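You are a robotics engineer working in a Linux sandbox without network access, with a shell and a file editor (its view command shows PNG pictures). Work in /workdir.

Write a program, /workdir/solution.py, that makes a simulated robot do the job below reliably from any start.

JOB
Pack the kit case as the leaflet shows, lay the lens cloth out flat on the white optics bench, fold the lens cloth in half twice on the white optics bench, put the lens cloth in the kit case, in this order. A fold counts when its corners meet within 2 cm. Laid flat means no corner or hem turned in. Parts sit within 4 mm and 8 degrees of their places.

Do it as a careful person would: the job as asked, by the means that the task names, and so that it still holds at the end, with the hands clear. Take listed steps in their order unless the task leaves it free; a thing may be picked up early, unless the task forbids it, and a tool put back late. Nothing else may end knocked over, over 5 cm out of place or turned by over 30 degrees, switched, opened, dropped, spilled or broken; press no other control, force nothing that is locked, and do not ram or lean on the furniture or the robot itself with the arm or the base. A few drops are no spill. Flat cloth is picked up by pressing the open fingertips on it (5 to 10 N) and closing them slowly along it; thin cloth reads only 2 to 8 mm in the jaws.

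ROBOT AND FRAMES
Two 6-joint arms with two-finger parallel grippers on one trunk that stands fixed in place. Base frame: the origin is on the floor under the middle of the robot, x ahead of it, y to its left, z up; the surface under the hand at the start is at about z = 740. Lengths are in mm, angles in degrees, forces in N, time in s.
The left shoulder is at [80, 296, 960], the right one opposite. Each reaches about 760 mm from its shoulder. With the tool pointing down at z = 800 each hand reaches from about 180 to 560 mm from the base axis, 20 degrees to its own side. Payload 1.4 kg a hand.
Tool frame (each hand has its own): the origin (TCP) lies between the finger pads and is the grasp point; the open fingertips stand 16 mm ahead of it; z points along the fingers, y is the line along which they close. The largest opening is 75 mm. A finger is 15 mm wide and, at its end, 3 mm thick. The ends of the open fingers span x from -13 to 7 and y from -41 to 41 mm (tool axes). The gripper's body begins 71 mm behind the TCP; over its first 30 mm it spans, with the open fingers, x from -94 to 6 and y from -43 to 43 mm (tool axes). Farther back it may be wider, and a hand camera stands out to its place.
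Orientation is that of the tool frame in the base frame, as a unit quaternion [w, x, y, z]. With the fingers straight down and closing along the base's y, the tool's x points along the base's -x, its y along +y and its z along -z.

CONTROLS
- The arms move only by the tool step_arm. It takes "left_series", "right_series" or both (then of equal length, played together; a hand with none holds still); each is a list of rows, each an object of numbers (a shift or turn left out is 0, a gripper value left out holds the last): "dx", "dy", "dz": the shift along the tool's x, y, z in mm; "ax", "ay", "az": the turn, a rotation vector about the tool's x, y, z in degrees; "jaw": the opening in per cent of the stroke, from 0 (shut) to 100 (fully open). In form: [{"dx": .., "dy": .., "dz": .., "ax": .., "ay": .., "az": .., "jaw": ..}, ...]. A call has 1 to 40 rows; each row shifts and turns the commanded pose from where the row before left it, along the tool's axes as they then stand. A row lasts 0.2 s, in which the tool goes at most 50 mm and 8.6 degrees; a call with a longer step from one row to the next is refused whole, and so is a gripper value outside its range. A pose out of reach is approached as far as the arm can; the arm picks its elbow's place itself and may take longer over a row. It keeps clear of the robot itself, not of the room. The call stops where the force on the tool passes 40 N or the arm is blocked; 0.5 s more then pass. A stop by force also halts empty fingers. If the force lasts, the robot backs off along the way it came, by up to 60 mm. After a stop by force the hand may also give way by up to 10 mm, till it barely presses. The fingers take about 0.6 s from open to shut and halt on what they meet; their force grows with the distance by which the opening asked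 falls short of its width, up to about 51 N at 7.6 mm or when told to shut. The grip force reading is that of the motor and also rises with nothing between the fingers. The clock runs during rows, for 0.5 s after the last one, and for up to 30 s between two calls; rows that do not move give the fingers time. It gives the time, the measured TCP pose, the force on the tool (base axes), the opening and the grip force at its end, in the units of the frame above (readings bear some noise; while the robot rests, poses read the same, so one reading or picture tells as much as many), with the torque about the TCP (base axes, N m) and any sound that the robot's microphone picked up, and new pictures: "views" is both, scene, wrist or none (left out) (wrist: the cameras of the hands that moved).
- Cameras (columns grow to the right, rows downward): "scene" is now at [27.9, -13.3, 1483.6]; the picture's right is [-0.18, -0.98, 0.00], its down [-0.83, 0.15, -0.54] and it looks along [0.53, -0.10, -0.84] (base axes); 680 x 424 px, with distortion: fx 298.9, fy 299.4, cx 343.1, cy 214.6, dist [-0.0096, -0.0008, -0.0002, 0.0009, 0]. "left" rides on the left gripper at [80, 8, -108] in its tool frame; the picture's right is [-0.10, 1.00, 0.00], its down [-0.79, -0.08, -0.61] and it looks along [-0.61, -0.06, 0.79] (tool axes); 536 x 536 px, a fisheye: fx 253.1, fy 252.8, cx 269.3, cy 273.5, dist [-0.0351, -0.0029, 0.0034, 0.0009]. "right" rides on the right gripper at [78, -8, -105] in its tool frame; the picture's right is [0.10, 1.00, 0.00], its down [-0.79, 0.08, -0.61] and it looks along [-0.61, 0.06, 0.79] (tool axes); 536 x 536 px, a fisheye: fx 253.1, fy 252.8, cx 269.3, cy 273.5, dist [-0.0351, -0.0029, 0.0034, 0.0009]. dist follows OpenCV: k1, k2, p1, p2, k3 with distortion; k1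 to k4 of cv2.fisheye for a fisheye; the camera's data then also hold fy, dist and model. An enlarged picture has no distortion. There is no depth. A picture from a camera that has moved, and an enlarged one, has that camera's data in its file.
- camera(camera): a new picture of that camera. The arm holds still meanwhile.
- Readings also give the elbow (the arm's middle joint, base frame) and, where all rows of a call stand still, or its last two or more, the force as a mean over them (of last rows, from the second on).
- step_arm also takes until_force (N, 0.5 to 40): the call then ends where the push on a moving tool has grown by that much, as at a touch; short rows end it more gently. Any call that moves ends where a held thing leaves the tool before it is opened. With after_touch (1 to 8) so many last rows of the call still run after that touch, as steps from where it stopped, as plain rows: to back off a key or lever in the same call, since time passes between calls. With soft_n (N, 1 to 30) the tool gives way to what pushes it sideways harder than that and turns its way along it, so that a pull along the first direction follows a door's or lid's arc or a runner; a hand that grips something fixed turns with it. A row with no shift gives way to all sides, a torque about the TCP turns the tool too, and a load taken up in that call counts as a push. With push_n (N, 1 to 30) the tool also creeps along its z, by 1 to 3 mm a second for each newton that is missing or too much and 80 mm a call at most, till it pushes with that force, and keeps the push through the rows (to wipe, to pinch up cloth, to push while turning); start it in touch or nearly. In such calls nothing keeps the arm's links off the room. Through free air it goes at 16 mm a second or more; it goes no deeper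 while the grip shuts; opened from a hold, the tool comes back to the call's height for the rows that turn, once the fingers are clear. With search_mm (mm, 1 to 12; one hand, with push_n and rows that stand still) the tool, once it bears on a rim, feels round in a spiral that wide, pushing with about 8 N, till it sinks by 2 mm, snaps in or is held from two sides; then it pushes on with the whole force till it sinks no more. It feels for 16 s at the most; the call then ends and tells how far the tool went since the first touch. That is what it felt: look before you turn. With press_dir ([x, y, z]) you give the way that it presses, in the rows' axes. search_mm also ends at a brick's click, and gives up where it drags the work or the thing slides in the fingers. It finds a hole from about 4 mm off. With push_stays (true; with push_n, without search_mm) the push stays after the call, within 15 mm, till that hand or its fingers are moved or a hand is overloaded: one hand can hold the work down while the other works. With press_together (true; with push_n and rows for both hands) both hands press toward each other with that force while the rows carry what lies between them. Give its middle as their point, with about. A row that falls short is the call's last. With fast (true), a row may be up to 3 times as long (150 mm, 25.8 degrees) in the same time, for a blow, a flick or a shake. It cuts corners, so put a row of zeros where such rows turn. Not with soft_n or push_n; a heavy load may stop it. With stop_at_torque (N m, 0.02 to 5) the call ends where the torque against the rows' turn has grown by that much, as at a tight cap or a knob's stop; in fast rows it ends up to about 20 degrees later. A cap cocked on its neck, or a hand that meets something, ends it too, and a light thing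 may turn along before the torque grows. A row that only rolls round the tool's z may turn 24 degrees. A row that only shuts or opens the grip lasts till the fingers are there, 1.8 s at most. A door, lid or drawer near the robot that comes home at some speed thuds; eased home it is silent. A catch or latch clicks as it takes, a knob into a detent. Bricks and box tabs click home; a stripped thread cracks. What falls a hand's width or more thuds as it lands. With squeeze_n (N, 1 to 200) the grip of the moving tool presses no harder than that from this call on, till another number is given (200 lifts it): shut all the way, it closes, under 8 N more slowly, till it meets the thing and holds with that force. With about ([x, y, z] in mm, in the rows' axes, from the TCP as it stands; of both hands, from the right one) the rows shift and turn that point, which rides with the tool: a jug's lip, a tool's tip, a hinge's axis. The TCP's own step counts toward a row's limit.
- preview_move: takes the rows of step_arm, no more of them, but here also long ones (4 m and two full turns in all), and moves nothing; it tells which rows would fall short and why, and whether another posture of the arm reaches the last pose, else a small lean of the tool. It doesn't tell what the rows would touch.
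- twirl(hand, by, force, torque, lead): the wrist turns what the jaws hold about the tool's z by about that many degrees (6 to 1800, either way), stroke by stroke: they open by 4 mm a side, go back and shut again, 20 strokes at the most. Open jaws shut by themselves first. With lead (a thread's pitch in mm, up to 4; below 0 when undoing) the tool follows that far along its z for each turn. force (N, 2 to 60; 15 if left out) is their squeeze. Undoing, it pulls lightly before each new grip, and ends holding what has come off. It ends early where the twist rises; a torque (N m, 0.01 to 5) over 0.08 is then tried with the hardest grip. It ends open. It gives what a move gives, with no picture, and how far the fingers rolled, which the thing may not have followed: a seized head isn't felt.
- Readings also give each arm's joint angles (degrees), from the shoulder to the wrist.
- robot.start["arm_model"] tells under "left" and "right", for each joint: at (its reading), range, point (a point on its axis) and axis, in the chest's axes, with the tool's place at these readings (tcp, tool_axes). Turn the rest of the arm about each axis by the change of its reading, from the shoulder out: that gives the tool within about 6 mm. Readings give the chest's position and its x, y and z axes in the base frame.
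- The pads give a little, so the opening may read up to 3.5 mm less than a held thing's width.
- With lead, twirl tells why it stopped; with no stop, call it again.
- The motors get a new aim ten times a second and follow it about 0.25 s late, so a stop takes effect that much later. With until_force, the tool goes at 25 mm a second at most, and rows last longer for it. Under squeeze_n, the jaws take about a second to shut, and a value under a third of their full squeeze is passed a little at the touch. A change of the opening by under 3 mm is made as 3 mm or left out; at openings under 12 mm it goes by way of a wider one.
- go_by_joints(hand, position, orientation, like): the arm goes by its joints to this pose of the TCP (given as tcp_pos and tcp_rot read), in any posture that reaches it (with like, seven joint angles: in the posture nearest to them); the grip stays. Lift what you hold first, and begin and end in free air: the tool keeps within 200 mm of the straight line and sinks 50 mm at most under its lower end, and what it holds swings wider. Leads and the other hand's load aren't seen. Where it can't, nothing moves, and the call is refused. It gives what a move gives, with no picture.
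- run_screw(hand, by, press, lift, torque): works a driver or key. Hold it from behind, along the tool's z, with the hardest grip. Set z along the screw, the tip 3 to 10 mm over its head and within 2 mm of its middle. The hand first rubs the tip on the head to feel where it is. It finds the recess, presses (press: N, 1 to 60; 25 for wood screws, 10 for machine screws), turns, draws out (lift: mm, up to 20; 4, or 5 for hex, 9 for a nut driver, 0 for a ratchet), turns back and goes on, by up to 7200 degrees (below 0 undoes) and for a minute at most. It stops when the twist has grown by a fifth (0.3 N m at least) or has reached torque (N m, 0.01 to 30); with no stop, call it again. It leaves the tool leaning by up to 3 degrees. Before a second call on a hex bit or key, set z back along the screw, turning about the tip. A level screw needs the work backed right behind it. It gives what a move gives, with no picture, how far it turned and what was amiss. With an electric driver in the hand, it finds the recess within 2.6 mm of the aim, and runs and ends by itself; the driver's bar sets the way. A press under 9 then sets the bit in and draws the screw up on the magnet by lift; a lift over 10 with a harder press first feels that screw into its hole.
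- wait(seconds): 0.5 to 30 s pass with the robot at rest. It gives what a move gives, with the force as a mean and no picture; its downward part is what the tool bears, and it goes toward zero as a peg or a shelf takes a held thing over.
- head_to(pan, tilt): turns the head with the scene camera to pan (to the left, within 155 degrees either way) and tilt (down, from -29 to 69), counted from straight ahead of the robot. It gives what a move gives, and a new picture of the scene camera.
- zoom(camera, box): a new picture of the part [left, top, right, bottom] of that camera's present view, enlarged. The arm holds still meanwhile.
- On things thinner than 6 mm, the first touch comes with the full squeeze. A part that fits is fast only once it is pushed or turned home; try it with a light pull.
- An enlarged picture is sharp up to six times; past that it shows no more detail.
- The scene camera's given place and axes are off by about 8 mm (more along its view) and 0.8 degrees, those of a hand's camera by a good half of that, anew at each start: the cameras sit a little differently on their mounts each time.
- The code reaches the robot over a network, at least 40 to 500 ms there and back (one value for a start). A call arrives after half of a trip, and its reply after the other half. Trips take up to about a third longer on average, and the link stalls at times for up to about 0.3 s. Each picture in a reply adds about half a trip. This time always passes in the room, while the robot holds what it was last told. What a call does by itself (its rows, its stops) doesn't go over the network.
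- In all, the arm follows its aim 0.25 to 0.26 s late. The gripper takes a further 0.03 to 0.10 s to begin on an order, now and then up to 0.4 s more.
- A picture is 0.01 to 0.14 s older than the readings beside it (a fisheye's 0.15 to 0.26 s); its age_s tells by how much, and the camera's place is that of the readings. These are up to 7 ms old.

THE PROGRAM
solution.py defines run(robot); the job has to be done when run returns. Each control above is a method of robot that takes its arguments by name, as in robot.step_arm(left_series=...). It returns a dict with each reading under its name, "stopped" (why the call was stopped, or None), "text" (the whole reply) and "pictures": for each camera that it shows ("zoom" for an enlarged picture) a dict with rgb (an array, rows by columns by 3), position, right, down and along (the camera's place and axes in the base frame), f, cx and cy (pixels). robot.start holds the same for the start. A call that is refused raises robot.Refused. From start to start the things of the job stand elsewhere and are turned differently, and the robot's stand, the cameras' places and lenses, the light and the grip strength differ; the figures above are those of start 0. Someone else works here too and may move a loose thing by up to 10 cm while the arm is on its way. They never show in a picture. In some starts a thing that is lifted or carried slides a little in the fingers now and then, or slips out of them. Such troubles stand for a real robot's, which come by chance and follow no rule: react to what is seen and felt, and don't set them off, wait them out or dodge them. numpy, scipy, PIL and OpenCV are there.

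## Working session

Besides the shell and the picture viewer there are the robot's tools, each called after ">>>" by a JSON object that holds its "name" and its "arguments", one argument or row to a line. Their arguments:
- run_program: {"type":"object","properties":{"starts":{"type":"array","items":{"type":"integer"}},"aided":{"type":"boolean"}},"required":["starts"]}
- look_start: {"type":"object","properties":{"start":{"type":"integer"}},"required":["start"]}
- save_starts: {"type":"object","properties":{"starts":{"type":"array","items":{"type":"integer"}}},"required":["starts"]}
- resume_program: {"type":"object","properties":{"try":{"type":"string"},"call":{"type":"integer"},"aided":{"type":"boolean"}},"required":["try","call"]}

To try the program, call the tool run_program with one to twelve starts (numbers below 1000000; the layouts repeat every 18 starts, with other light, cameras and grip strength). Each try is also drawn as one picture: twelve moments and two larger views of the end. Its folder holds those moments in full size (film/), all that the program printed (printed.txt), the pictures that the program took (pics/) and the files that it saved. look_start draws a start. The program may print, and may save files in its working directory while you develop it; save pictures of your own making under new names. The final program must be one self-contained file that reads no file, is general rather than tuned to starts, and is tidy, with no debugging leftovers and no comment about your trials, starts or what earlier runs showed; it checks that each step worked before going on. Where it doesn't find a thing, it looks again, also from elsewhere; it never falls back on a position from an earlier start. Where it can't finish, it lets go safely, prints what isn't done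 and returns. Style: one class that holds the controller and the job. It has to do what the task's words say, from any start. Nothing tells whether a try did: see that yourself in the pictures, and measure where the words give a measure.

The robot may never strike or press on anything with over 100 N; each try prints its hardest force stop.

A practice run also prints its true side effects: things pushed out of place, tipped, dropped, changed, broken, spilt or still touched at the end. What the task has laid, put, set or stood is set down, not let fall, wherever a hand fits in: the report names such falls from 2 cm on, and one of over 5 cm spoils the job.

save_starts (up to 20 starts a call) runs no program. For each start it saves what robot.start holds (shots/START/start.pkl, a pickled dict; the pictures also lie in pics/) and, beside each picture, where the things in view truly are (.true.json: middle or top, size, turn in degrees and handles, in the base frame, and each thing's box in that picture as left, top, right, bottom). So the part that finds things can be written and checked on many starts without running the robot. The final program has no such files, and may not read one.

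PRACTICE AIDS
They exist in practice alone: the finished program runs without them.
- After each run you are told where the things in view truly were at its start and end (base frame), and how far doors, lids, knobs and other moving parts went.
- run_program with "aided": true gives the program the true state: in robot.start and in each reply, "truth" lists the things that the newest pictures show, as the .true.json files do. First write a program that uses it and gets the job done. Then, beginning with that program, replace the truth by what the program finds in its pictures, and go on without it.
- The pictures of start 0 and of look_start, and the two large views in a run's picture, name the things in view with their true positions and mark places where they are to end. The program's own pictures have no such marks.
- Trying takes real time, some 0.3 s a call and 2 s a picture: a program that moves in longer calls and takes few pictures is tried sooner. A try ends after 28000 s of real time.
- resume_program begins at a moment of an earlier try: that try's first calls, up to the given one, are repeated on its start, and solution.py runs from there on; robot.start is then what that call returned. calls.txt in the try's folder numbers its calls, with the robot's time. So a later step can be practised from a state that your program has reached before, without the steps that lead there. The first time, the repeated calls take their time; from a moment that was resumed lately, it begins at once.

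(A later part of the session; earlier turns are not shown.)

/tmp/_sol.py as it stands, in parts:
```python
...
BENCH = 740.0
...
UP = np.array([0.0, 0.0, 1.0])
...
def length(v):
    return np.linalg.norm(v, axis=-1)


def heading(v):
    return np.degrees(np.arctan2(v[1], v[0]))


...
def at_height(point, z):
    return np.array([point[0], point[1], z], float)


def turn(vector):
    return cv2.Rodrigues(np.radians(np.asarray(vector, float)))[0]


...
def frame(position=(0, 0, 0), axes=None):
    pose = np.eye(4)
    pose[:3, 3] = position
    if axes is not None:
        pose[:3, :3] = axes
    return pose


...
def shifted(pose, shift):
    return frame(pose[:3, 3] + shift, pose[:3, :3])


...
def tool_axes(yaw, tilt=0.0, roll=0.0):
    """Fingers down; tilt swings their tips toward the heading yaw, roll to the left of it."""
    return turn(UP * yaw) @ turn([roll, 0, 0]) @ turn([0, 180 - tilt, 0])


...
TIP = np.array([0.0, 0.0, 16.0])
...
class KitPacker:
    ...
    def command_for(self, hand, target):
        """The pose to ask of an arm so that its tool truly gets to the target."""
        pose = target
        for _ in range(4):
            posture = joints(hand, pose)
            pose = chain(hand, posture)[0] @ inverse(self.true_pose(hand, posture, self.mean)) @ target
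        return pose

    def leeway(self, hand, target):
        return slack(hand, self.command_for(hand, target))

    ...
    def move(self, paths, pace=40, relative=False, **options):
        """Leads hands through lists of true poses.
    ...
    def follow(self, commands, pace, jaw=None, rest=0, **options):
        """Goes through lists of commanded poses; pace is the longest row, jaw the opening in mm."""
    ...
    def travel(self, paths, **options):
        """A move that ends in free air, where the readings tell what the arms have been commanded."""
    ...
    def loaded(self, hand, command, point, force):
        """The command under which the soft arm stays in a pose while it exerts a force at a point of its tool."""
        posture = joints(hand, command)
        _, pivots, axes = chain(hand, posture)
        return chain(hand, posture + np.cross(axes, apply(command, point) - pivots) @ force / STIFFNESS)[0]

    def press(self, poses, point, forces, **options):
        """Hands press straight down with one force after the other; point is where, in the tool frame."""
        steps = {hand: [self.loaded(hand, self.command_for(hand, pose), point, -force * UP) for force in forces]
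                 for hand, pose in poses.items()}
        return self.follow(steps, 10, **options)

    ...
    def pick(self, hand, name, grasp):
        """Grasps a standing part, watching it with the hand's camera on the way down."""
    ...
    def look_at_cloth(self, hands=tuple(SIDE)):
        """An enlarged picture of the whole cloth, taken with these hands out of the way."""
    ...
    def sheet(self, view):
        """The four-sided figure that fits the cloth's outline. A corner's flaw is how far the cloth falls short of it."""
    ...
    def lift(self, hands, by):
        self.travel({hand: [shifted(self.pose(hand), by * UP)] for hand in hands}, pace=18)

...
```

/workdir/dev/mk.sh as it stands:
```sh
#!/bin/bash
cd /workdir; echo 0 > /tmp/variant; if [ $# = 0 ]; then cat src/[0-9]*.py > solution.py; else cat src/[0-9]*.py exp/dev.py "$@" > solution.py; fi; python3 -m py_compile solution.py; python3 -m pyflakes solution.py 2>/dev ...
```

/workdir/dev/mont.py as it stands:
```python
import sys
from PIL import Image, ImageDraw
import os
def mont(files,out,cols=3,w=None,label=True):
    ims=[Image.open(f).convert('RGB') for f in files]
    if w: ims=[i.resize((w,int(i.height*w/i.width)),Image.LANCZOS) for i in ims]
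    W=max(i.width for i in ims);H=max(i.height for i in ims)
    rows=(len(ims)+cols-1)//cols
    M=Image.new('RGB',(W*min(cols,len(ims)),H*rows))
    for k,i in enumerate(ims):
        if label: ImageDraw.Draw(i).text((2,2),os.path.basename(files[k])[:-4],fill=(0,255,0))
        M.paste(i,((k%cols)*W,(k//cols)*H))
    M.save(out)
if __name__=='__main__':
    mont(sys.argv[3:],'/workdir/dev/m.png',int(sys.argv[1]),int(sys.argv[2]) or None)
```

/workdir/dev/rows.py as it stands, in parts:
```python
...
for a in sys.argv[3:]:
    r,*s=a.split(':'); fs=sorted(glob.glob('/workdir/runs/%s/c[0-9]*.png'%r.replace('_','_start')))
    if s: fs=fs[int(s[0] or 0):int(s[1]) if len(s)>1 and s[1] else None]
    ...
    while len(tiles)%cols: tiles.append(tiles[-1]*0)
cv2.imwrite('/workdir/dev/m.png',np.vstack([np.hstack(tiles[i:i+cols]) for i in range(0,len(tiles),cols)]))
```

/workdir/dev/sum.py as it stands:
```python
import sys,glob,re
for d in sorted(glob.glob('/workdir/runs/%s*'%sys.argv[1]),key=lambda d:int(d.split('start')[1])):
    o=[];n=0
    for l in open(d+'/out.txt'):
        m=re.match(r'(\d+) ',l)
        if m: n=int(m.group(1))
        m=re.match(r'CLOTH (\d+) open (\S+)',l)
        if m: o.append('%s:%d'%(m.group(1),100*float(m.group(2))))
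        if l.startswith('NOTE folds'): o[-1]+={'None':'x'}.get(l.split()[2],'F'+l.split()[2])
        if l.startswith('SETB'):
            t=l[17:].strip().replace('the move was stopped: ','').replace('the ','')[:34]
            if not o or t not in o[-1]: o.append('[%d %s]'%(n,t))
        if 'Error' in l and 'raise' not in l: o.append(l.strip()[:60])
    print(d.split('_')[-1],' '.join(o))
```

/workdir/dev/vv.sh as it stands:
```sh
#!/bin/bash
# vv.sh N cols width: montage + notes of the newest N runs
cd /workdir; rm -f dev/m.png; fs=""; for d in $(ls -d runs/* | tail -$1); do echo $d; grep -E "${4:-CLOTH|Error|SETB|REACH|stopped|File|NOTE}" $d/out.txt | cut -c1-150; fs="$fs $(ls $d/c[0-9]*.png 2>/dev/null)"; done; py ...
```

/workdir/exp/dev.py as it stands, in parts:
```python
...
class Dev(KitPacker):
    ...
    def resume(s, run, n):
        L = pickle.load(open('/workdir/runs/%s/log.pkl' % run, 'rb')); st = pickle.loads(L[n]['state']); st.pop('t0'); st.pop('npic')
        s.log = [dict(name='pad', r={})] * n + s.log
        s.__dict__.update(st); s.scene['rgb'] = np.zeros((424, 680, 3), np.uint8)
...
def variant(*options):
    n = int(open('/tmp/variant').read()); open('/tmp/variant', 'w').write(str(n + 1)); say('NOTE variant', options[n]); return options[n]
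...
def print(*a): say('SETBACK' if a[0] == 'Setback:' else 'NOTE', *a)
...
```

>>> {"name": "run_program", "arguments": {
  "starts": [0,2,5,6,12,13,14,16,17,21,25,29],
  "aided": true
}}

```text
start 0: the program ran to its end; ended at 682 s after 300 calls; force stops 0; side effects: none; picture: runs/065_start0/film.png
truly, at the start (base frame, mm): vision camera middle [560.0, 79.0, 765.0], turned -160.0 degrees; camera lens middle [351.0, 141.0, 765.0], turned 131.0 degrees; dust cap middle [464.0, 131.0, 748.0], turned 33.0 degrees; lens cap middle [443.0, -41.0, 748.0], turned -111.0 degrees; lens cloth middle [498.0, 399.0, 759.0], its own corners [[455.0, 454.0, 741.0], [518.0, 403.0, 741.0], [588.0, 308.0, 741.0], [580.0, 405.0, 742.0]], 20% lying open; white optics bench top [555.0, 120.0, 740.0], turned -90.0 degrees; kit case top [410.0, -205.0, 744.0], turned -90.0 degrees; kit case middle [448.0, -205.0, 757.0], turned -90.0 degrees; leaflet middle [717.0, 151.0, 873.0], turned -95.0 degrees
truly, at the end (base frame, mm): vision camera middle [556.0, -152.0, 769.0], turned 179.0 degrees; camera lens middle [558.0, -259.0, 769.0], turned 71.0 degrees; dust cap middle [556.0, -152.0, 798.0], turned 3.0 degrees; lens cap middle [558.0, -259.0, 796.0], turned -171.0 degrees; lens cloth middle [491.0, 107.0, 750.0], its own corners [[544.0, 105.0, 741.0], [513.0, 167.0, 742.0], [543.0, -55.0, 752.0], [321.0, 89.0, 750.0]], 43% lying open; white optics bench top [555.0, 120.0, 740.0], turned -90.0 degrees; kit case top [410.0, -205.0, 744.0], turned -90.0 degrees

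start 2: the program ran to its end; ended at 651 s after 258 calls; force stops 0; side effects: none; picture: runs/065_start2/film.png
truly, at the start (base frame, mm): vision camera middle [576.0, -184.0, 765.0], turned -124.0 degrees; camera lens middle [466.0, -75.0, 765.0], turned 121.0 degrees; dust cap middle [387.0, -229.0, 748.0], turned 40.0 degrees; lens cap middle [566.0, -73.0, 748.0], turned -89.0 degrees; lens cloth middle [431.0, 240.0, 763.0], its own corners [[408.0, 292.0, 741.0], [462.0, 242.0, 741.0], [488.0, 109.0, 741.0], [409.0, 245.0, 786.0]], 20% lying open; white optics bench top [555.0, -80.0, 740.0], turned -90.0 degrees; kit case top [410.0, -405.0, 744.0], turned -90.0 degrees; kit case middle [448.0, -405.0, 757.0], turned -90.0 degrees
truly, at the end (base frame, mm): vision camera middle [556.0, -351.0, 769.0], turned -180.0 degrees; camera lens middle [556.0, -458.0, 769.0], turned 76.0 degrees; dust cap middle [556.0, -351.0, 798.0], turned 26.0 degrees; lens cap middle [556.0, -458.0, 796.0], turned -134.0 degrees; lens cloth middle [404.0, -400.0, 748.0], its own corners [[464.0, -324.0, 747.0], [468.0, -322.0, 745.0], [476.0, -342.0, 760.0], [463.0, -323.0, 748.0]], 27% lying open; white optics bench top [555.0, -80.0, 740.0], turned -90.0 degrees; kit case top [410.0, -405.0, 744.0], turned -90.0 degrees; kit case middle [448.0, -405.0, 757.0], turned -90.0 degrees

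start 5: the program ran to its end; ended at 627 s after 300 calls; force stops 0; side effects: none; picture: runs/065_start5/film.png
truly, at the start (base frame, mm): vision camera middle [475.0, -211.0, 765.0], turned -106.0 degrees; camera lens middle [523.0, -100.0, 765.0], turned -37.0 degrees; dust cap middle [416.0, -83.0, 748.0], turned -168.0 degrees; lens cap middle [610.0, -145.0, 748.0], turned 8.0 degrees; lens cloth middle [503.0, 167.0, 760.0], its own corners [[509.0, 248.0, 741.0], [516.0, 155.0, 741.0], [483.0, 16.0, 741.0], [534.0, 175.0, 784.0]], 20% lying open; white optics bench top [555.0, -80.0, 740.0], turned -90.0 degrees; kit case top [410.0, -405.0, 744.0], turned -90.0 degrees; kit case middle [448.0, -405.0, 757.0], turned -90.0 degrees; leaflet middle [750.0, -41.0, 873.0], turned -91.0 degrees
truly, at the end (base frame, mm): vision camera middle [556.0, -351.0, 769.0], turned -90.0 degrees; camera lens middle [556.0, -459.0, 769.0], turned -82.0 degrees; dust cap middle [556.0, -351.0, 798.0], turned 163.0 degrees; lens cap middle [556.0, -459.0, 796.0], turned -22.0 degrees; lens cloth middle [421.0, 86.0, 754.0], its own corners [[393.0, 28.0, 741.0], [470.0, 15.0, 750.0], [445.0, -14.0, 753.0], [403.0, 231.0, 764.0]], 29% lying open; white optics bench top [555.0, -80.0, 740.0], turned -90.0 degrees; kit case top [410.0, -405.0, 744.0], turned -90.0 degrees; leaflet middle [750.0, -41.0, 873.0], turned -91.0 degrees; kit case middle [448.0, -405.0, 757.0], turned -90.0 degrees

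start 6: the program ran to its end; ended at 474 s after 199 calls; force stops 0; side effects: none; picture: runs/065_start6/film.png
truly, at the start (base frame, mm): vision camera middle [491.0, -123.0, 765.0], turned -29.0 degrees; camera lens middle [322.0, -232.0, 765.0], turned 62.0 degrees; dust cap middle [586.0, -213.0, 748.0], turned 26.0 degrees; lens cap middle [570.0, -135.0, 748.0], turned 40.0 degrees; lens cloth middle [485.0, 167.0, 759.0], its own corners [[481.0, 245.0, 741.0], [503.0, 156.0, 741.0], [509.0, 32.0, 751.0], [555.0, 118.0, 743.0]], 21% lying open; white optics bench top [555.0, -130.0, 740.0], turned -90.0 degrees; kit case top [410.0, -455.0, 744.0], turned -90.0 degrees; kit case middle [448.0, -455.0, 757.0], turned -90.0 degrees
truly, at the end (base frame, mm): vision camera middle [556.0, -401.0, 769.0], turned -90.0 degrees; camera lens middle [555.0, -508.0, 769.0], turned 18.0 degrees; dust cap middle [556.0, -401.0, 798.0], turned -4.0 degrees; lens cap middle [555.0, -508.0, 796.0], turned -4.0 degrees; lens cloth middle [417.0, -453.0, 751.0], its own corners [[482.0, -423.0, 752.0], [494.0, -391.0, 763.0], [503.0, -388.0, 750.0], [478.0, -379.0, 745.0]], 27% lying open; white optics bench top [555.0, -130.0, 740.0], turned -90.0 degrees; kit case top [410.0, -455.0, 744.0], turned -90.0 degrees; kit case middle [448.0, -455.0, 757.0], turned -90.0 degrees; bearing cap middle [490.0, 775.0, 748.0], turned -98.0 degrees; thumb nut middle [570.0, 715.0, 749.0], turned -90.0 degrees

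start 12: the program ran to its end; ended at 494 s after 243 calls; force stops 0; side effects: none; picture: runs/065_start12/film.png
truly, at the start (base frame, mm): vision camera middle [489.0, -26.0, 765.0], turned -128.0 degrees; camera lens middle [555.0, -95.0, 765.0], turned 78.0 degrees; dust cap middle [390.0, -163.0, 748.0], turned 20.0 degrees; lens cap middle [545.0, -181.0, 748.0], turned -34.0 degrees; lens cloth middle [534.0, 214.0, 762.0], its own corners [[513.0, 278.0, 741.0], [562.0, 211.0, 741.0], [588.0, 81.0, 741.0], [501.0, 222.0, 774.0]], 21% lying open; white optics bench top [605.0, -30.0, 740.0], turned -90.0 degrees; kit case top [460.0, -355.0, 744.0], turned -90.0 degrees; kit case middle [498.0, -355.0, 757.0], turned -90.0 degrees
truly, at the end (base frame, mm): vision camera middle [606.0, -301.0, 769.0], turned 180.0 degrees; camera lens middle [608.0, -409.0, 769.0], turned 51.0 degrees; dust cap middle [606.0, -301.0, 799.0], turned 7.0 degrees; lens cap middle [608.0, -409.0, 797.0], turned -62.0 degrees; lens cloth middle [443.0, 133.0, 745.0], its own corners [[514.0, 201.0, 753.0], [509.0, 206.0, 751.0], [509.0, 205.0, 744.0], [515.0, 199.0, 741.0]], 27% lying open; white optics bench top [605.0, -30.0, 740.0], turned -90.0 degrees; kit case top [460.0, -355.0, 744.0], turned -90.0 degrees; kit case middle [498.0, -355.0, 757.0], turned -90.0 degrees

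start 13: the program ran to its end; ended at 673 s after 300 calls; force stops 0; side effects: lens cloth is still touched; picture: runs/065_start13/film.png
truly, at the start (base frame, mm): vision camera middle [451.0, -237.0, 765.0], turned -73.0 degrees; camera lens middle [380.0, -245.0, 765.0], turned -162.0 degrees; dust cap middle [465.0, -158.0, 748.0], turned 168.0 degrees; lens cap middle [382.0, -180.0, 748.0], turned 158.0 degrees; lens cloth middle [371.0, 186.0, 755.0], its own corners [[370.0, 250.0, 741.0], [405.0, 178.0, 741.0], [428.0, 51.0, 741.0], [263.0, 132.0, 741.0]], 29% lying open; white optics bench top [505.0, -80.0, 740.0], turned -90.0 degrees; kit case top [360.0, -405.0, 744.0], turned -90.0 degrees; kit case middle [398.0, -405.0, 757.0], turned -90.0 degrees; leaflet middle [673.0, -49.0, 873.0], turned -85.0 degrees
truly, at the end (base frame, mm): vision camera middle [506.0, -351.0, 769.0], turned -90.0 degrees; camera lens middle [506.0, -459.0, 769.0], turned 170.0 degrees; dust cap middle [506.0, -351.0, 798.0], turned 154.0 degrees; lens cap middle [506.0, -459.0, 796.0], turned 129.0 degrees; lens cloth middle [352.0, 91.0, 754.0], its own corners [[451.0, 67.0, 741.0], [402.0, 227.0, 788.0], [492.0, 31.0, 741.0], [253.0, -64.0, 754.0]], 50% lying open; white optics bench top [505.0, -80.0, 740.0], turned -90.0 degrees; kit case top [360.0, -405.0, 744.0], turned -90.0 degrees; leaflet middle [675.0, -49.0, 873.0], turned -85.0 degrees; kit case middle [398.0, -405.0, 757.0], turned -90.0 degrees

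start 14: the program ran to its end; ended at 374 s after 217 calls; force stops 0; side effects: none; picture: runs/065_start14/film.png
truly, at the start (base frame, mm): vision camera middle [523.0, -86.0, 765.0], turned 155.0 degrees; camera lens middle [534.0, -165.0, 765.0], turned -27.0 degrees; dust cap middle [274.0, -60.0, 748.0], turned -130.0 degrees; lens cap middle [441.0, -71.0, 748.0], turned 48.0 degrees; lens cloth middle [413.0, 240.0, 760.0], its own corners [[402.0, 304.0, 741.0], [445.0, 234.0, 741.0], [469.0, 115.0, 741.0], [396.0, 145.0, 755.0]], 21% lying open; white optics bench top [505.0, -30.0, 740.0], turned -90.0 degrees; kit case top [360.0, -355.0, 744.0], turned -90.0 degrees; kit case middle [398.0, -355.0, 757.0], turned -90.0 degrees; leaflet middle [685.0, -63.0, 873.0], turned -90.0 degrees
truly, at the end (base frame, mm): vision camera middle [556.0, -73.0, 754.0], turned 147.0 degrees; camera lens middle [535.0, -170.0, 765.0], turned -22.0 degrees; dust cap middle [274.0, -60.0, 748.0], turned -130.0 degrees; lens cap middle [441.0, -71.0, 748.0], turned 48.0 degrees; lens cloth middle [413.0, 240.0, 760.0], its own corners [[402.0, 304.0, 741.0], [445.0, 234.0, 741.0], [469.0, 115.0, 741.0], [396.0, 145.0, 755.0]], 21% lying open; white optics bench top [505.0, -30.0, 740.0], turned -90.0 degrees; kit case top [360.0, -355.0, 744.0], turned -90.0 degrees; kit case middle [398.0, -355.0, 757.0], turned -90.0 degrees

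start 16: the program ran to its end; ended at 678 s after 300 calls; force stops 0; side effects: lens cloth is still touched; picture: runs/065_start16/film.png
truly, at the start (base frame, mm): vision camera middle [501.0, -34.0, 765.0], turned 82.0 degrees; camera lens middle [541.0, 19.0, 765.0], turned -179.0 degrees; dust cap middle [417.0, -28.0, 748.0], turned -109.0 degrees; lens cap middle [355.0, -81.0, 748.0], turned 161.0 degrees; lens cloth middle [556.0, 366.0, 761.0], its own corners [[543.0, 429.0, 741.0], [580.0, 357.0, 741.0], [588.0, 234.0, 741.0], [608.0, 293.0, 762.0]], 20% lying open; white optics bench top [605.0, 70.0, 740.0], turned -90.0 degrees; kit case top [460.0, -255.0, 744.0], turned -90.0 degrees; kit case middle [498.0, -255.0, 757.0], turned -90.0 degrees; leaflet middle [706.0, 94.0, 873.0], turned -87.0 degrees
truly, at the end (base frame, mm): vision camera middle [606.0, -202.0, 769.0], turned 90.0 degrees; camera lens middle [605.0, -308.0, 769.0], turned 151.0 degrees; dust cap middle [606.0, -202.0, 798.0], turned -125.0 degrees; lens cap middle [605.0, -308.0, 796.0], turned 131.0 degrees; lens cloth middle [365.0, 111.0, 926.0], its own corners [[352.0, 255.0, 1059.0], [348.0, -36.0, 1060.0], [380.0, -21.0, 774.0], [338.0, 240.0, 795.0]], 9% lying open; white optics bench top [605.0, 70.0, 740.0], turned -90.0 degrees; kit case top [460.0, -255.0, 744.0], turned -90.0 degrees; leaflet middle [706.0, 94.0, 873.0], turned -87.0 degrees; kit case middle [498.0, -255.0, 757.0], turned -90.0 degrees

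start 17: the program ran to its end; ended at 591 s after 247 calls; force stops 0; side effects: none; picture: runs/065_start17/film.png
truly, at the start (base frame, mm): vision camera middle [545.0, -197.0, 765.0], turned 39.0 degrees; camera lens middle [503.0, -135.0, 765.0], turned 13.0 degrees; dust cap middle [436.0, -202.0, 748.0], turned 13.0 degrees; lens cap middle [320.0, -110.0, 748.0], turned 53.0 degrees; lens cloth middle [442.0, 260.0, 759.0], its own corners [[397.0, 316.0, 741.0], [458.0, 250.0, 741.0], [526.0, 161.0, 741.0], [479.0, 295.0, 741.0]], 22% lying open; white optics bench top [555.0, -80.0, 740.0], turned -90.0 degrees; kit case top [410.0, -405.0, 744.0], turned -90.0 degrees; kit case middle [448.0, -405.0, 757.0], turned -90.0 degrees
truly, at the end (base frame, mm): vision camera middle [555.0, -352.0, 769.0], turned 0.0 degrees; camera lens middle [557.0, -459.0, 769.0], turned -27.0 degrees; dust cap middle [555.0, -352.0, 798.0], turned -3.0 degrees; lens cap middle [557.0, -459.0, 796.0], turned 21.0 degrees; lens cloth middle [401.0, -398.0, 749.0], its own corners [[463.0, -335.0, 760.0], [463.0, -327.0, 753.0], [461.0, -322.0, 754.0], [463.0, -333.0, 754.0]], 26% lying open; white optics bench top [555.0, -80.0, 740.0], turned -90.0 degrees; kit case top [410.0, -405.0, 744.0], turned -90.0 degrees; kit case middle [448.0, -405.0, 757.0], turned -90.0 degrees

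start 21: the program ran to its end; ended at 656 s after 300 calls; force stops 0; side effects: none; picture: runs/065_start21/film.png
truly, at the start (base frame, mm): vision camera middle [490.0, -162.0, 765.0], turned -165.0 degrees; camera lens middle [558.0, -208.0, 765.0], turned -121.0 degrees; dust cap middle [407.0, -228.0, 748.0], turned -48.0 degrees; lens cap middle [318.0, -38.0, 748.0], turned -152.0 degrees; lens cloth middle [425.0, 165.0, 761.0], its own corners [[428.0, 253.0, 741.0], [430.0, 167.0, 741.0], [432.0, 23.0, 741.0], [465.0, 186.0, 772.0]], 20% lying open; white optics bench top [555.0, -80.0, 740.0], turned -90.0 degrees; kit case top [410.0, -405.0, 744.0], turned -90.0 degrees; kit case middle [448.0, -405.0, 757.0], turned -90.0 degrees
truly, at the end (base frame, mm): camera lens middle [556.0, -458.0, 769.0], turned -150.0 degrees; lens cap middle [556.0, -458.0, 796.0], turned 150.0 degrees; lens cloth middle [436.0, 94.0, 742.0], its own corners [[297.0, 246.0, 741.0], [583.0, 213.0, 758.0], [578.0, -49.0, 741.0], [287.0, -45.0, 741.0]], 98% lying open; white optics bench top [555.0, -80.0, 740.0], turned -90.0 degrees; leaflet middle [721.0, -88.0, 873.0], turned -94.0 degrees; kit case middle [448.0, -405.0, 757.0], turned -90.0 degrees

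start 25: the program ran to its end; ended at 666 s after 300 calls; force stops 0; side effects: lens cloth is still touched; picture: runs/065_start25/film.png
truly, at the start (base frame, mm): vision camera middle [530.0, -49.0, 765.0], turned -51.0 degrees; camera lens middle [507.0, 56.0, 765.0], turned 70.0 degrees; dust cap middle [471.0, -36.0, 748.0], turned 99.0 degrees; lens cap middle [395.0, -24.0, 748.0], turned -153.0 degrees; lens cloth middle [546.0, 426.0, 757.0], its own corners [[537.0, 491.0, 741.0], [550.0, 400.0, 741.0], [563.0, 292.0, 741.0], [617.0, 371.0, 742.0]], 21% lying open; white optics bench top [605.0, 70.0, 740.0], turned -90.0 degrees; kit case top [460.0, -255.0, 744.0], turned -90.0 degrees; kit case middle [498.0, -255.0, 757.0], turned -90.0 degrees
truly, at the end (base frame, mm): vision camera middle [606.0, -203.0, 769.0], turned -90.0 degrees; camera lens middle [607.0, -309.0, 769.0], turned 28.0 degrees; dust cap middle [606.0, -203.0, 798.0], turned 84.0 degrees; lens cap middle [607.0, -309.0, 796.0], turned 165.0 degrees; lens cloth middle [391.0, 64.0, 755.0], its own corners [[441.0, -91.0, 815.0], [412.0, 98.0, 741.0], [295.0, 249.0, 752.0], [495.0, 64.0, 741.0]], 45% lying open; white optics bench top [605.0, 70.0, 740.0], turned -90.0 degrees; kit case top [460.0, -255.0, 744.0], turned -90.0 degrees; kit case middle [498.0, -255.0, 757.0], turned -90.0 degrees; leaflet middle [796.0, 112.0, 873.0], turned -93.0 degrees

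start 29: the program ran to its end; ended at 628 s after 300 calls; force stops 0; side effects: lens cloth is still touched; picture: runs/065_start29/film.png
truly, at the start (base frame, mm): vision camera middle [513.0, 26.0, 765.0], turned 54.0 degrees; camera lens middle [488.0, -62.0, 765.0], turned -116.0 degrees; dust cap middle [383.0, -39.0, 748.0], turned 89.0 degrees; lens cap middle [325.0, -139.0, 748.0], turned -154.0 degrees; lens cloth middle [499.0, 335.0, 760.0], its own corners [[490.0, 409.0, 741.0], [528.0, 328.0, 747.0], [544.0, 200.0, 741.0], [559.0, 284.0, 754.0]], 22% lying open; white optics bench top [555.0, 20.0, 740.0], turned -90.0 degrees; kit case top [410.0, -305.0, 744.0], turned -90.0 degrees; kit case middle [448.0, -305.0, 757.0], turned -90.0 degrees; leaflet middle [751.0, -14.0, 873.0], turned -89.0 degrees
truly, at the end (base frame, mm): lens cloth middle [473.0, 130.0, 756.0], its own corners [[541.0, 211.0, 797.0], [533.0, 228.0, 779.0], [533.0, -21.0, 790.0], [346.0, 93.0, 742.0]], 47% lying open; white optics bench top [555.0, 20.0, 740.0], turned -90.0 degrees; leaflet middle [751.0, -14.0, 873.0], turned -89.0 degrees; kit case middle [448.0, -305.0, 757.0], turned -90.0 degrees
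```

```bash
cd /workdir; python3 dev/sum.py 065
```

```text
start0 103:20x 113:28 128:53x 138:33 156:56x 166:40 181:45x 191:36 211:82x 234:99F0 247:51F1 262:27x [268 stopped in row 3 (left hand): held] 273:26x 283:37 300:43x SystemError: enough
start2 92:20x 102:40 117:82x 133:99F0 146:52F1 161:30x 171:41 187:76x 209:98F0 216:99F0 229:51F1 244:26F2 258:27F2
start5 [23 camera is not where it was] 109:20x 119:40 135:85x [143 stopped in row 11 (left hand): hel] 154:43x 164:42 179:92x 196:91x 213:99F0 220:99F0 233:50F1 248:35x 258:34 263:31 280:55x [288 stopped in row 14 (right hand): ar] 299:28x SystemError: enough
start6 106:21x 116:47 132:51x 142:41 157:98F0 170:51F1 185:26F2 199:27F2
start12 [117 stopped in row 10 (right hand): ar] 119:21x 129:40 145:92x 161:99F0 174:51F1 189:27F2 [192 cloth is not where it was] 197:27F2 [200 cloth is not where it was] 205:27F2 [208 cloth is not where it was] 213:27F2 [216 cloth is not where it was] 221:27F2 [224 cloth is not where it was] 229:27F2 [232 cloth is not where it was] 237:27F2 [240 cloth is not where it was]
start13 115:28x 125:41 [135 out of reach] 149:41x 165:38 [175 out of reach] 187:57x [206 fingers did not get hold of cloth] 219:36x 229:45 257:47x 267:23 287:44x 297:50 SystemError: enough
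start14 [28 stopped in row 6 (right hand): hel] [57 not found: camera]
start16 100:20x 110:38 125:49x 135:30 149:59x 164:100F0 177:50F1 192:26x 202:35 218:66x 233:80x 243:48 248:36 263:63x 273:28 291:64x SystemError: enough
start17 [76 lens cap is not where it was] 108:22x 118:49 134:53x 144:37 165:35x 175:44 189:96x 205:98F0 218:51F1 233:25F2 247:26F2
start21 100:20x 110:33 129:36x 139:41 154:90x 170:98F0 189:53x 199:27 213:35x 223:23 239:52x 249:42 [267 fingers did not get hold of cloth] 278:48x 288:39 SystemError: enough
start25 112:21x 122:52 127:43 144:87x 160:99F0 173:50F1 188:32x 198:36 214:65x 231:99F0 244:50F1 259:34x 275:41 290:42x 300:45 SystemError: enough
start29 111:22x 127:47 143:100F0 150:98F0 163:51x 173:43 189:47x 199:38 214:65x 242:89x 259:98F0 266:98F0 279:50x 289:42 SystemError: enough
```

```bash
cd /workdir; cat > dev/pick.py <<'E'
import sys,glob,re,cv2,numpy as np
# pick.py width cols run_start:n,n,n ...  (pictures by call number)
w=int(sys.argv[1]); cols=int(sys.argv[2]); T=[]
for a in sys.argv[3:]:
    r,ns=a.split(':'); d='/workdir/runs/'+r.replace('_','_start'); fs=sorted(glob.glob(d+'/c[0-9]*.png'),key=lambda f:int(re.findall(r'c(\d+)\.png',f)[0])); ls=[l for l in open(d+'/out.txt') if l.startswith('CLOTH')]
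    for n in ns.split(','):
        i=[j for j,l in enumerate(ls) if l.split()[1]==n][0]; im=cv2.imread(fs[i]); im=im[:,100:580] if 'seen' in ls[i] and float(ls[i].split()[3])>.6 and 0 else im
        im=cv2.resize(im,(w,w*424//680),interpolation=cv2.INTER_AREA); cv2.putText(im,'s'+r.split('_')[1],(2,im.shape[0]-5),0,.6,(0,0,255),2); T.append(im)
        if len(sys.argv[0]) and w%2: print(r,ls[i].strip()[6:130])
while len(T)%cols: T.append(T[-1]*0)
cv2.imwrite('/workdir/dev/m.png',np.vstack([np.hstack(T[i:i+cols]) for i in range(0,len(T),cols)]))
E
python3 dev/pick.py 265 6 065_0:234,247,262 065_2:133,146,161,216,229,244 065_5:220,233,248 065_6:157,170,185 065_12:161,174,189 065_16:164,177,192 065_17:205,218,233 065_25:160,173,188,231,244,259 065_21:170,189 065_29:150,163,266,279
```

```text
065_0 234 open 0.99 sides [291 294 280 284] z [9 2 1 1] seen [292 292 290 291] 3 [0 6 7 5] x 279..576
065_0 247 open 0.51 sides [290   8 283  14] z [ 5  1  9 11] seen [149 300 150 295] 3 [4 2 7 2] x 350..511
065_0 262 open 0.27 sides [100 107  21  15] z [ 2  8  4 10] seen [150 133 168 163] 12 [6 1 1 9] x 348..509
065_2 133 open 0.99 sides [296 297 288 289] z [ 1  1 13  9] seen [296 293 294 292] 2 [1 7 4 4] x 271..576
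065_2 146 open 0.52 sides [292  10 285  13] z [1 1 8 9] seen [148 299 146 286] 5 [1 3 5 4] x 354..510
065_2 161 open 0.30 sides [63  5 56 12] z [15  1  1  3] seen [143 176 159 172] 3 [3 1 4 2] x 355..514
065_2 216 open 0.99 sides [293 292 291 290] z [4 1 1 4] seen [285 293 296 294] 4 [4 2 9 2] x 269..578
065_2 229 open 0.51 sides [  8 293  15 282] z [ 7  1  1 12] seen [143 297 136 293] 7 [0 1 1 4] x 353..506
065_2 244 open 0.26 sides [ 5 18 16  8] z [ 3  1 17  2] seen [146 151 155 154] 6 [9 3 5 3] x 355..515
065_5 220 open 0.99 sides [285 286 292 291] z [3 8 4 5] seen [293 293 297 295] 6 [9 1 4 6] x 289..594
065_5 233 open 0.50 sides [283  20 281  23] z [ 3  9  7 13] seen [149 296 138 295] 3 [ 7  6  2 12] x 343..506
065_5 248 open 0.35 sides [181  13  82 138] z [ 2 10  7 18] seen [142 146 231 260] 29 [ 1  1  2 56] x 338..547
065_6 157 open 0.98 sides [290 287 290 283] z [ 5  9  1 20] seen [291 294 292 295] 3 [1 4 6 5] x 276..607
065_6 170 open 0.51 sides [ 12 288  25 288] z [2 1 9 2] seen [157 298 140 294] 2 [2 1 1 2] x 363..523
065_6 185 open 0.26 sides [32 17 25 28] z [12 22  8  1] seen [158 146 148 149] 3 [3 2 7 4] x 367..527
065_12 161 open 0.99 sides [289 294 293 288] z [1 1 1 3] seen [295 294 289 290] 2 [2 4 1 3] x 334..650
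065_12 174 open 0.51 sides [ 11 292  15 289] z [1 9 8 1] seen [145 299 145 289] 3 [3 2 1 2] x 371..527
065_12 189 open 0.27 sides [ 7  7  9 12] z [13 11  4  1] seen [155 150 153 151] 6 [5 4 2 1] x 373..530
065_16 164 open 1.00 sides [294 294 291 289] z [1 1 2 3] seen [292 298 292 289] 4 [0 3 3 3] x 311..614
065_16 177 open 0.50 sides [ 10 291  14 289] z [1 6 6 1] seen [142 299 139 290] 6 [6 1 5 4] x 372..553
065_16 192 open 0.26 sides [11 28  5 33] z [ 1  2  8 11] seen [143 133 179 150] 14 [ 9  1  4 12] x 370..547
065_17 205 open 0.98 sides [283 288 292 293] z [ 1 11  2  5] seen [294 295 291 292] 4 [8 2 2 1] x 282..583
065_17 218 open 0.51 sides [283   9 287   4] z [1 9 8 1] seen [148 299 149 292] 5 [4 1 1 2] x 337..525
065_17 233 open 0.25 sides [24  8 13 17] z [23 10  8  8] seen [146 152 160 144] 7 [ 3 11  5  4] x 348..522
065_25 160 open 0.99 sides [285 291 296 291] z [2 7 1 3] seen [294 291 290 292] 2 [1 3 2 6] x 299..616
065_25 173 open 0.50 sides [ 12 285  15 293] z [ 1  4 17  3] seen [149 297 142 291] 3 [3 2 1 3] x 348..509
065_25 188 open 0.32 sides [119  18  16 145] z [ 6 16 11  3] seen [166 144 240 232] 47 [16  1  2 72] x 347..545
065_25 231 open 0.99 sides [287 288 293 295] z [5 1 5 2] seen [293 289 288 292] 4 [0 3 1 1] x 313..611
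065_25 244 open 0.50 sides [279  20 296   8] z [ 3 19  5  1] seen [141 297 138 294] 3 [2 1 1 4] x 350..511
065_25 259 open 0.34 sides [ 55 140 180  16] z [3 3 2 1] seen [142 157 309 303] 68 [  9   0   3 125] x 353..555
065_21 170 open 0.98 sides [285 282 291 286] z [1 8 1 1] seen [296 294 287 292] 3 [9 3 6 2] x 268..574
065_21 189 open 0.53 sides [ 39 283  25 281] z [14  8  1 13] seen [157 301 140 281] 24 [ 6  2  2 11] x 339..514
065_29 150 open 0.98 sides [282 283 294 295] z [1 1 4 2] seen [294 293 296 296] 3 [ 5  2  2 10] x 290..588
065_29 163 open 0.51 sides [ 10 283  24 296] z [10  1  4  3] seen [147 298 136 304] 5 [12  1  0  9] x 353..530
065_29 266 open 0.98 sides [280 279 286 288] z [2 1 1 1] seen [291 295 293 294] 3 [ 6  4  5 13] x 282..577
065_29 279 open 0.50 sides [ 18 279  27 273] z [11  1  1 14] seen [147 301 130 290] 7 [3 4 3 7] x 343..531
```

View /workdir/dev/m.png

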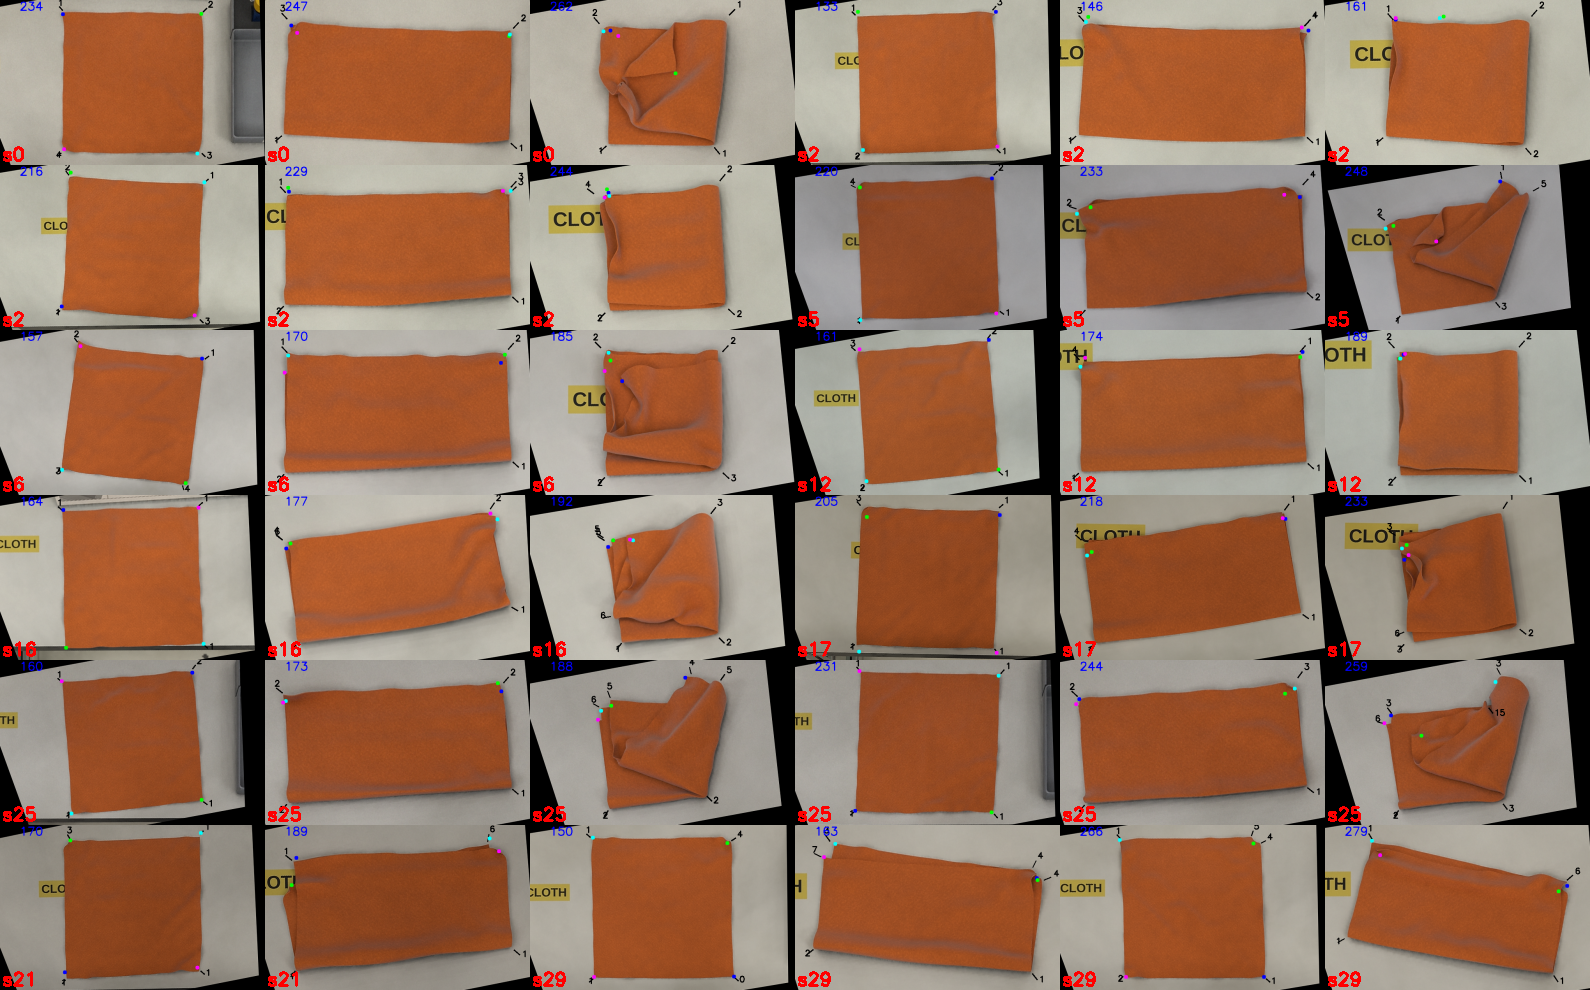

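```bash
cd /workdir
cat > exp/e35.py <<'E'
def slide(k,middle,ahead,goal,by,spots,force=5,span=70):
    """spots: hand -> (offset in the cloth's frame, yaw)"""
    n=int(max(abs(by)/5,length(goal-middle)/12))+2; ways={}
    for h,(off,yaw) in spots.items():
        way=[]
        for t in np.linspace(0,1,n):
            p=middle+t*(goal-middle)+turn(UP*(ahead+t*by))@off
            for tilt in range(6,43,3):
                ax=tool_axes(ahead+t*by+yaw,tilt); pose=frame(at_height(p,BENCH+3)-ax@TIP+6*abs(ax[2,0])*UP,ax)
                if k.leeway(h,pose)>5: break
            way.append(pose)
        ways[h]=way
    k.travel({h:[shifted(w[0],100*UP),shifted(w[0],25*UP)] for h,w in ways.items()},jaw=span)
    k.move({h:w[:1] for h,w in ways.items()},pace=10,relative=True)
    k.press({h:w[0] for h,w in ways.items()},TIP,[force])
    for a,b in ((0,n//2),(n//2,n)):
        k.follow({h:[k.loaded(h,k.command_for(h,p),TIP,-force*UP) for p in w[a:b]] for h,w in ways.items()},12,rest=1); k.cl('slid',[430,70,740],200)
    k.press({h:w[-1] for h,w in ways.items()},TIP,[0]); k.lift(ways,70)
def main(k):
    run,n,m=variant(('065_start25',173,1),('065_start25',173,2)); k.resume(run,n)
    v=k.look_at_cloth(); sh=k.sheet(v); mid=np.mean([c.tip for c in sh],0); ahead=heading(sh.near_left.tip-sh.near_right.tip)-90
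    if m==1: slide(k,mid,ahead,np.array([450,60,742.]),-90,{'left':(np.array([-10,0,0.]),10)})
    else: slide(k,mid,ahead,np.array([450,60,742.]),-90,{'left':(np.array([-45,90,0.]),20),'right':(np.array([40,-90,0.]),90)},span=50)
    k.look_at_cloth()
E
dev/mk.sh exp/e35.py
```

```text
(no output)
```

>>> {"name": "resume_program", "arguments": {
  "try": "065_start25",
  "call": 173,
  "aided": true
}}

```text
start 25: the program ran to its end; ended at 401 s after 14 calls; force stops 0; side effects: none; picture: runs/066_start25/film.png
truly, at the start (base frame, mm): vision camera middle [530.0, -49.0, 765.0], turned -51.0 degrees; camera lens middle [507.0, 56.0, 765.0], turned 70.0 degrees; dust cap middle [471.0, -36.0, 748.0], turned 99.0 degrees; lens cap middle [395.0, -24.0, 748.0], turned -153.0 degrees; lens cloth middle [546.0, 426.0, 757.0], its own corners [[537.0, 491.0, 741.0], [550.0, 400.0, 741.0], [563.0, 292.0, 741.0], [617.0, 371.0, 742.0]], 21% lying open; white optics bench top [605.0, 70.0, 740.0], turned -90.0 degrees; kit case top [460.0, -255.0, 744.0], turned -90.0 degrees; kit case middle [498.0, -255.0, 757.0], turned -90.0 degrees
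truly, at the end (base frame, mm): vision camera middle [606.0, -203.0, 769.0], turned -90.0 degrees; camera lens middle [607.0, -309.0, 769.0], turned 28.0 degrees; dust cap middle [606.0, -203.0, 798.0], turned 84.0 degrees; lens cap middle [607.0, -309.0, 796.0], turned 165.0 degrees; lens cloth middle [449.0, 97.0, 743.0], its own corners [[466.0, -51.0, 741.0], [478.0, -50.0, 744.0], [564.0, 202.0, 757.0], [561.0, 208.0, 742.0]], 48% lying open; white optics bench top [605.0, 70.0, 740.0], turned -90.0 degrees; kit case top [460.0, -255.0, 744.0], turned -90.0 degrees
```

>>> {"name": "resume_program", "arguments": {
  "try": "065_start25",
  "call": 173,
  "aided": true
}}

```text
start 25: the program ran to its end; ended at 402 s after 14 calls; force stops 0; side effects: none; picture: runs/067_start25/film.png
truly, at the start (base frame, mm): vision camera middle [530.0, -49.0, 765.0], turned -51.0 degrees; camera lens middle [507.0, 56.0, 765.0], turned 70.0 degrees; dust cap middle [471.0, -36.0, 748.0], turned 99.0 degrees; lens cap middle [395.0, -24.0, 748.0], turned -153.0 degrees; lens cloth middle [546.0, 426.0, 757.0], its own corners [[537.0, 491.0, 741.0], [550.0, 400.0, 741.0], [563.0, 292.0, 741.0], [617.0, 371.0, 742.0]], 21% lying open; white optics bench top [605.0, 70.0, 740.0], turned -90.0 degrees; kit case top [460.0, -255.0, 744.0], turned -90.0 degrees; kit case middle [498.0, -255.0, 757.0], turned -90.0 degrees
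truly, at the end (base frame, mm): vision camera middle [606.0, -203.0, 769.0], turned -90.0 degrees; camera lens middle [607.0, -309.0, 769.0], turned 28.0 degrees; dust cap middle [606.0, -203.0, 798.0], turned 84.0 degrees; lens cap middle [607.0, -309.0, 796.0], turned 165.0 degrees; lens cloth middle [464.0, 71.0, 743.0], its own corners [[328.0, -11.0, 741.0], [334.0, -21.0, 744.0], [616.0, 23.0, 757.0], [619.0, 28.0, 742.0]], 50% lying open; white optics bench top [605.0, 70.0, 740.0], turned -90.0 degrees; kit case top [460.0, -255.0, 744.0], turned -90.0 degrees
```

```bash
cd /workdir; dev/vv.sh 2 4 380
```

```text
runs/066_start25
NOTE variant ('065_start25', 173, 1)
CLOTH 175 open 0.50 sides [ 12 285  15 293] z [ 1  4 17  3] seen [149 297 142 291] 4 [3 2 0 3] x 348..509
CLOTH 180 slid [[474, -41, 741], [485, -37, 744], [513, 243, 757], [510, 248, 743]] 0.50 757.00 sides [ 12. 282.  15. 291.] 
CLOTH 182 slid [[459, -48, 741], [470, -45, 744], [554, 204, 756], [551, 210, 742]] 0.48 766.00 sides [ 12. 263.  16. 274.] 
CLOTH 187 open 0.48 sides [ 12 267  16 276] z [ 1  4 17  2] seen [149 296 136 273] 4 [3 1 5 1] x 330..563
runs/067_start25
NOTE variant ('065_start25', 173, 2)
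CLOTH 175 open 0.50 sides [ 12 285  15 293] z [ 1  4 17  3] seen [149 297 142 291] 3 [3 2 1 3] x 348..509
CLOTH 180 slid [[407, -54, 741], [419, -56, 744], [568, 187, 757], [567, 192, 742]] 0.49 762.00 sides [ 13. 285.  16. 293.] 
CLOTH 182 slid [[323, -14, 741], [330, -23, 743], [605, 34, 757], [608, 38, 742]] 0.49 761.00 sides [ 12. 281.  16. 290.] 
CLOTH 187 open 0.50 sides [ 12 286  16 294] z [ 1  4 17  2] seen [298 146 290 141] 3 [1 5 3 4] x 299..612
```

View /workdir/dev/m.png

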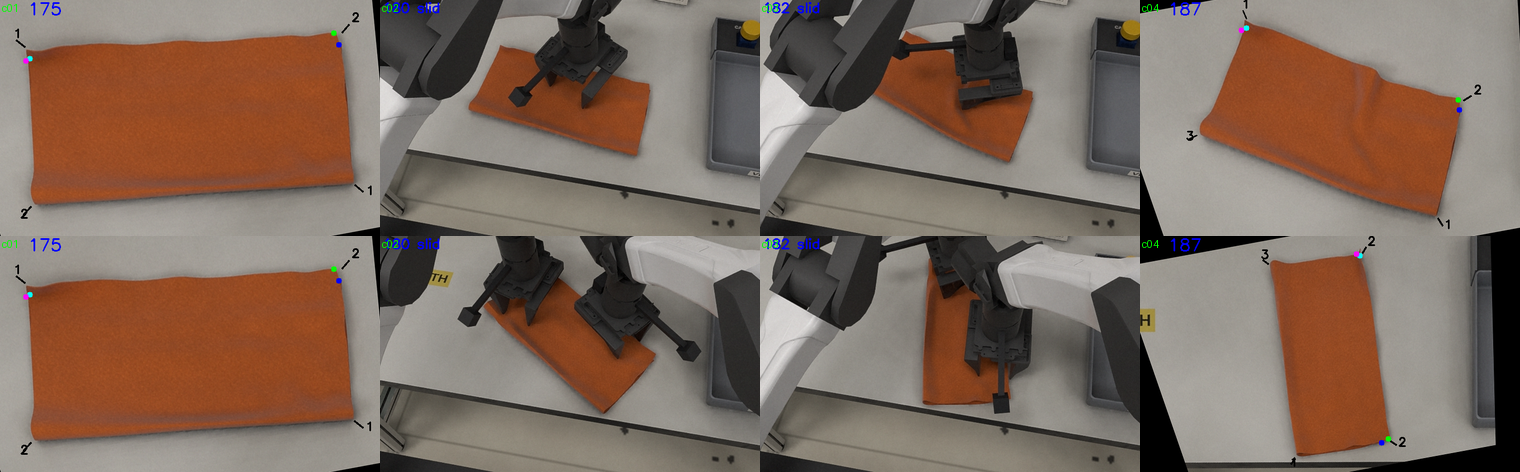

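```bash
cd /workdir
cat > dev/a4.py <<'E'
import glob,re,collections
S=collections.defaultdict(lambda:[0,0])
for d in glob.glob('/workdir/runs/065_*'):
    for l in open(d+'/out.txt'):
        m=re.search(r'tilt (\d+) .* op (\S+) squee=200',l)
        if m: b=min(int(m.group(1))//8,4)*8; S[b][float(m.group(2))>.9]+=1
print(sorted(S.items()))
E
python3 dev/a4.py; for s in 5:23[3-9] 5:24. 25:17[4-9] 25:18[0-2] 25:24[5-9] 25:25[0-3] 12:1[78]. 0:25. 6:17.; do grep -E "^NOTE pinch ${s#*:} " runs/065_start${s%:*}/out.txt | sed "s/^/${s%:*} /"; done; tail -3 runs/067_start25/calls.txt | cut -c1-100; grep -E "^(18[2-8]) " runs/065_start25/out.txt | cut -c1-90
```

```text
[(0, [10, 85]), (8, [3, 28]), (16, [3, 12]), (24, [2, 22]), (32, [0, 6])]
5 NOTE pinch 239 l [442 -29 744] yaw 4 tilt 12 op 2.6
25 NOTE pinch 179 l [436  -7 744] yaw 7 tilt 10 op 2.6
25 NOTE pinch 250 l [437 -34 744] yaw 6 tilt 15 op 8.3
12 NOTE pinch 180 l [451  -9 742] yaw 4 tilt 9 op 4.0
0 NOTE pinch 253 l [430 -15 744] yaw -2 tilt 7 op 2.7
6 NOTE pinch 176 l [443 -22 743] yaw 3 tilt 13 op 2.5
185 400.6 s step_arm
186 401.7 s head_to
187 402.0 s zoom
182 t400/559 l [434.1 155.9 807.9] yaw 8 tilt 64 F [0 0 1] op 2.3    
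183 t402/564 l [429.9 193.1 764.9] yaw 4 tilt 58 F [2 1 0] op 2.3    
184 t404/569 l [430.5 195.  764.2] yaw 4 tilt 58 F [1 0 0] op 15.6    
185 t407/572 l [423.3 261.5 821.3] yaw 6 tilt 58 F [ 0 -1  0] op 15.6    
186 t409/573 l [247.9 518.3 978.8] yaw 30 tilt 6 F [-2 -2 -2] op 15.6    
187 head_to {'pan': 10.08059798754232, 'tilt': 60.02070422717801}
188 zoom {'camera': 'scene', 'box': [253, 171, 392, 258]}
```

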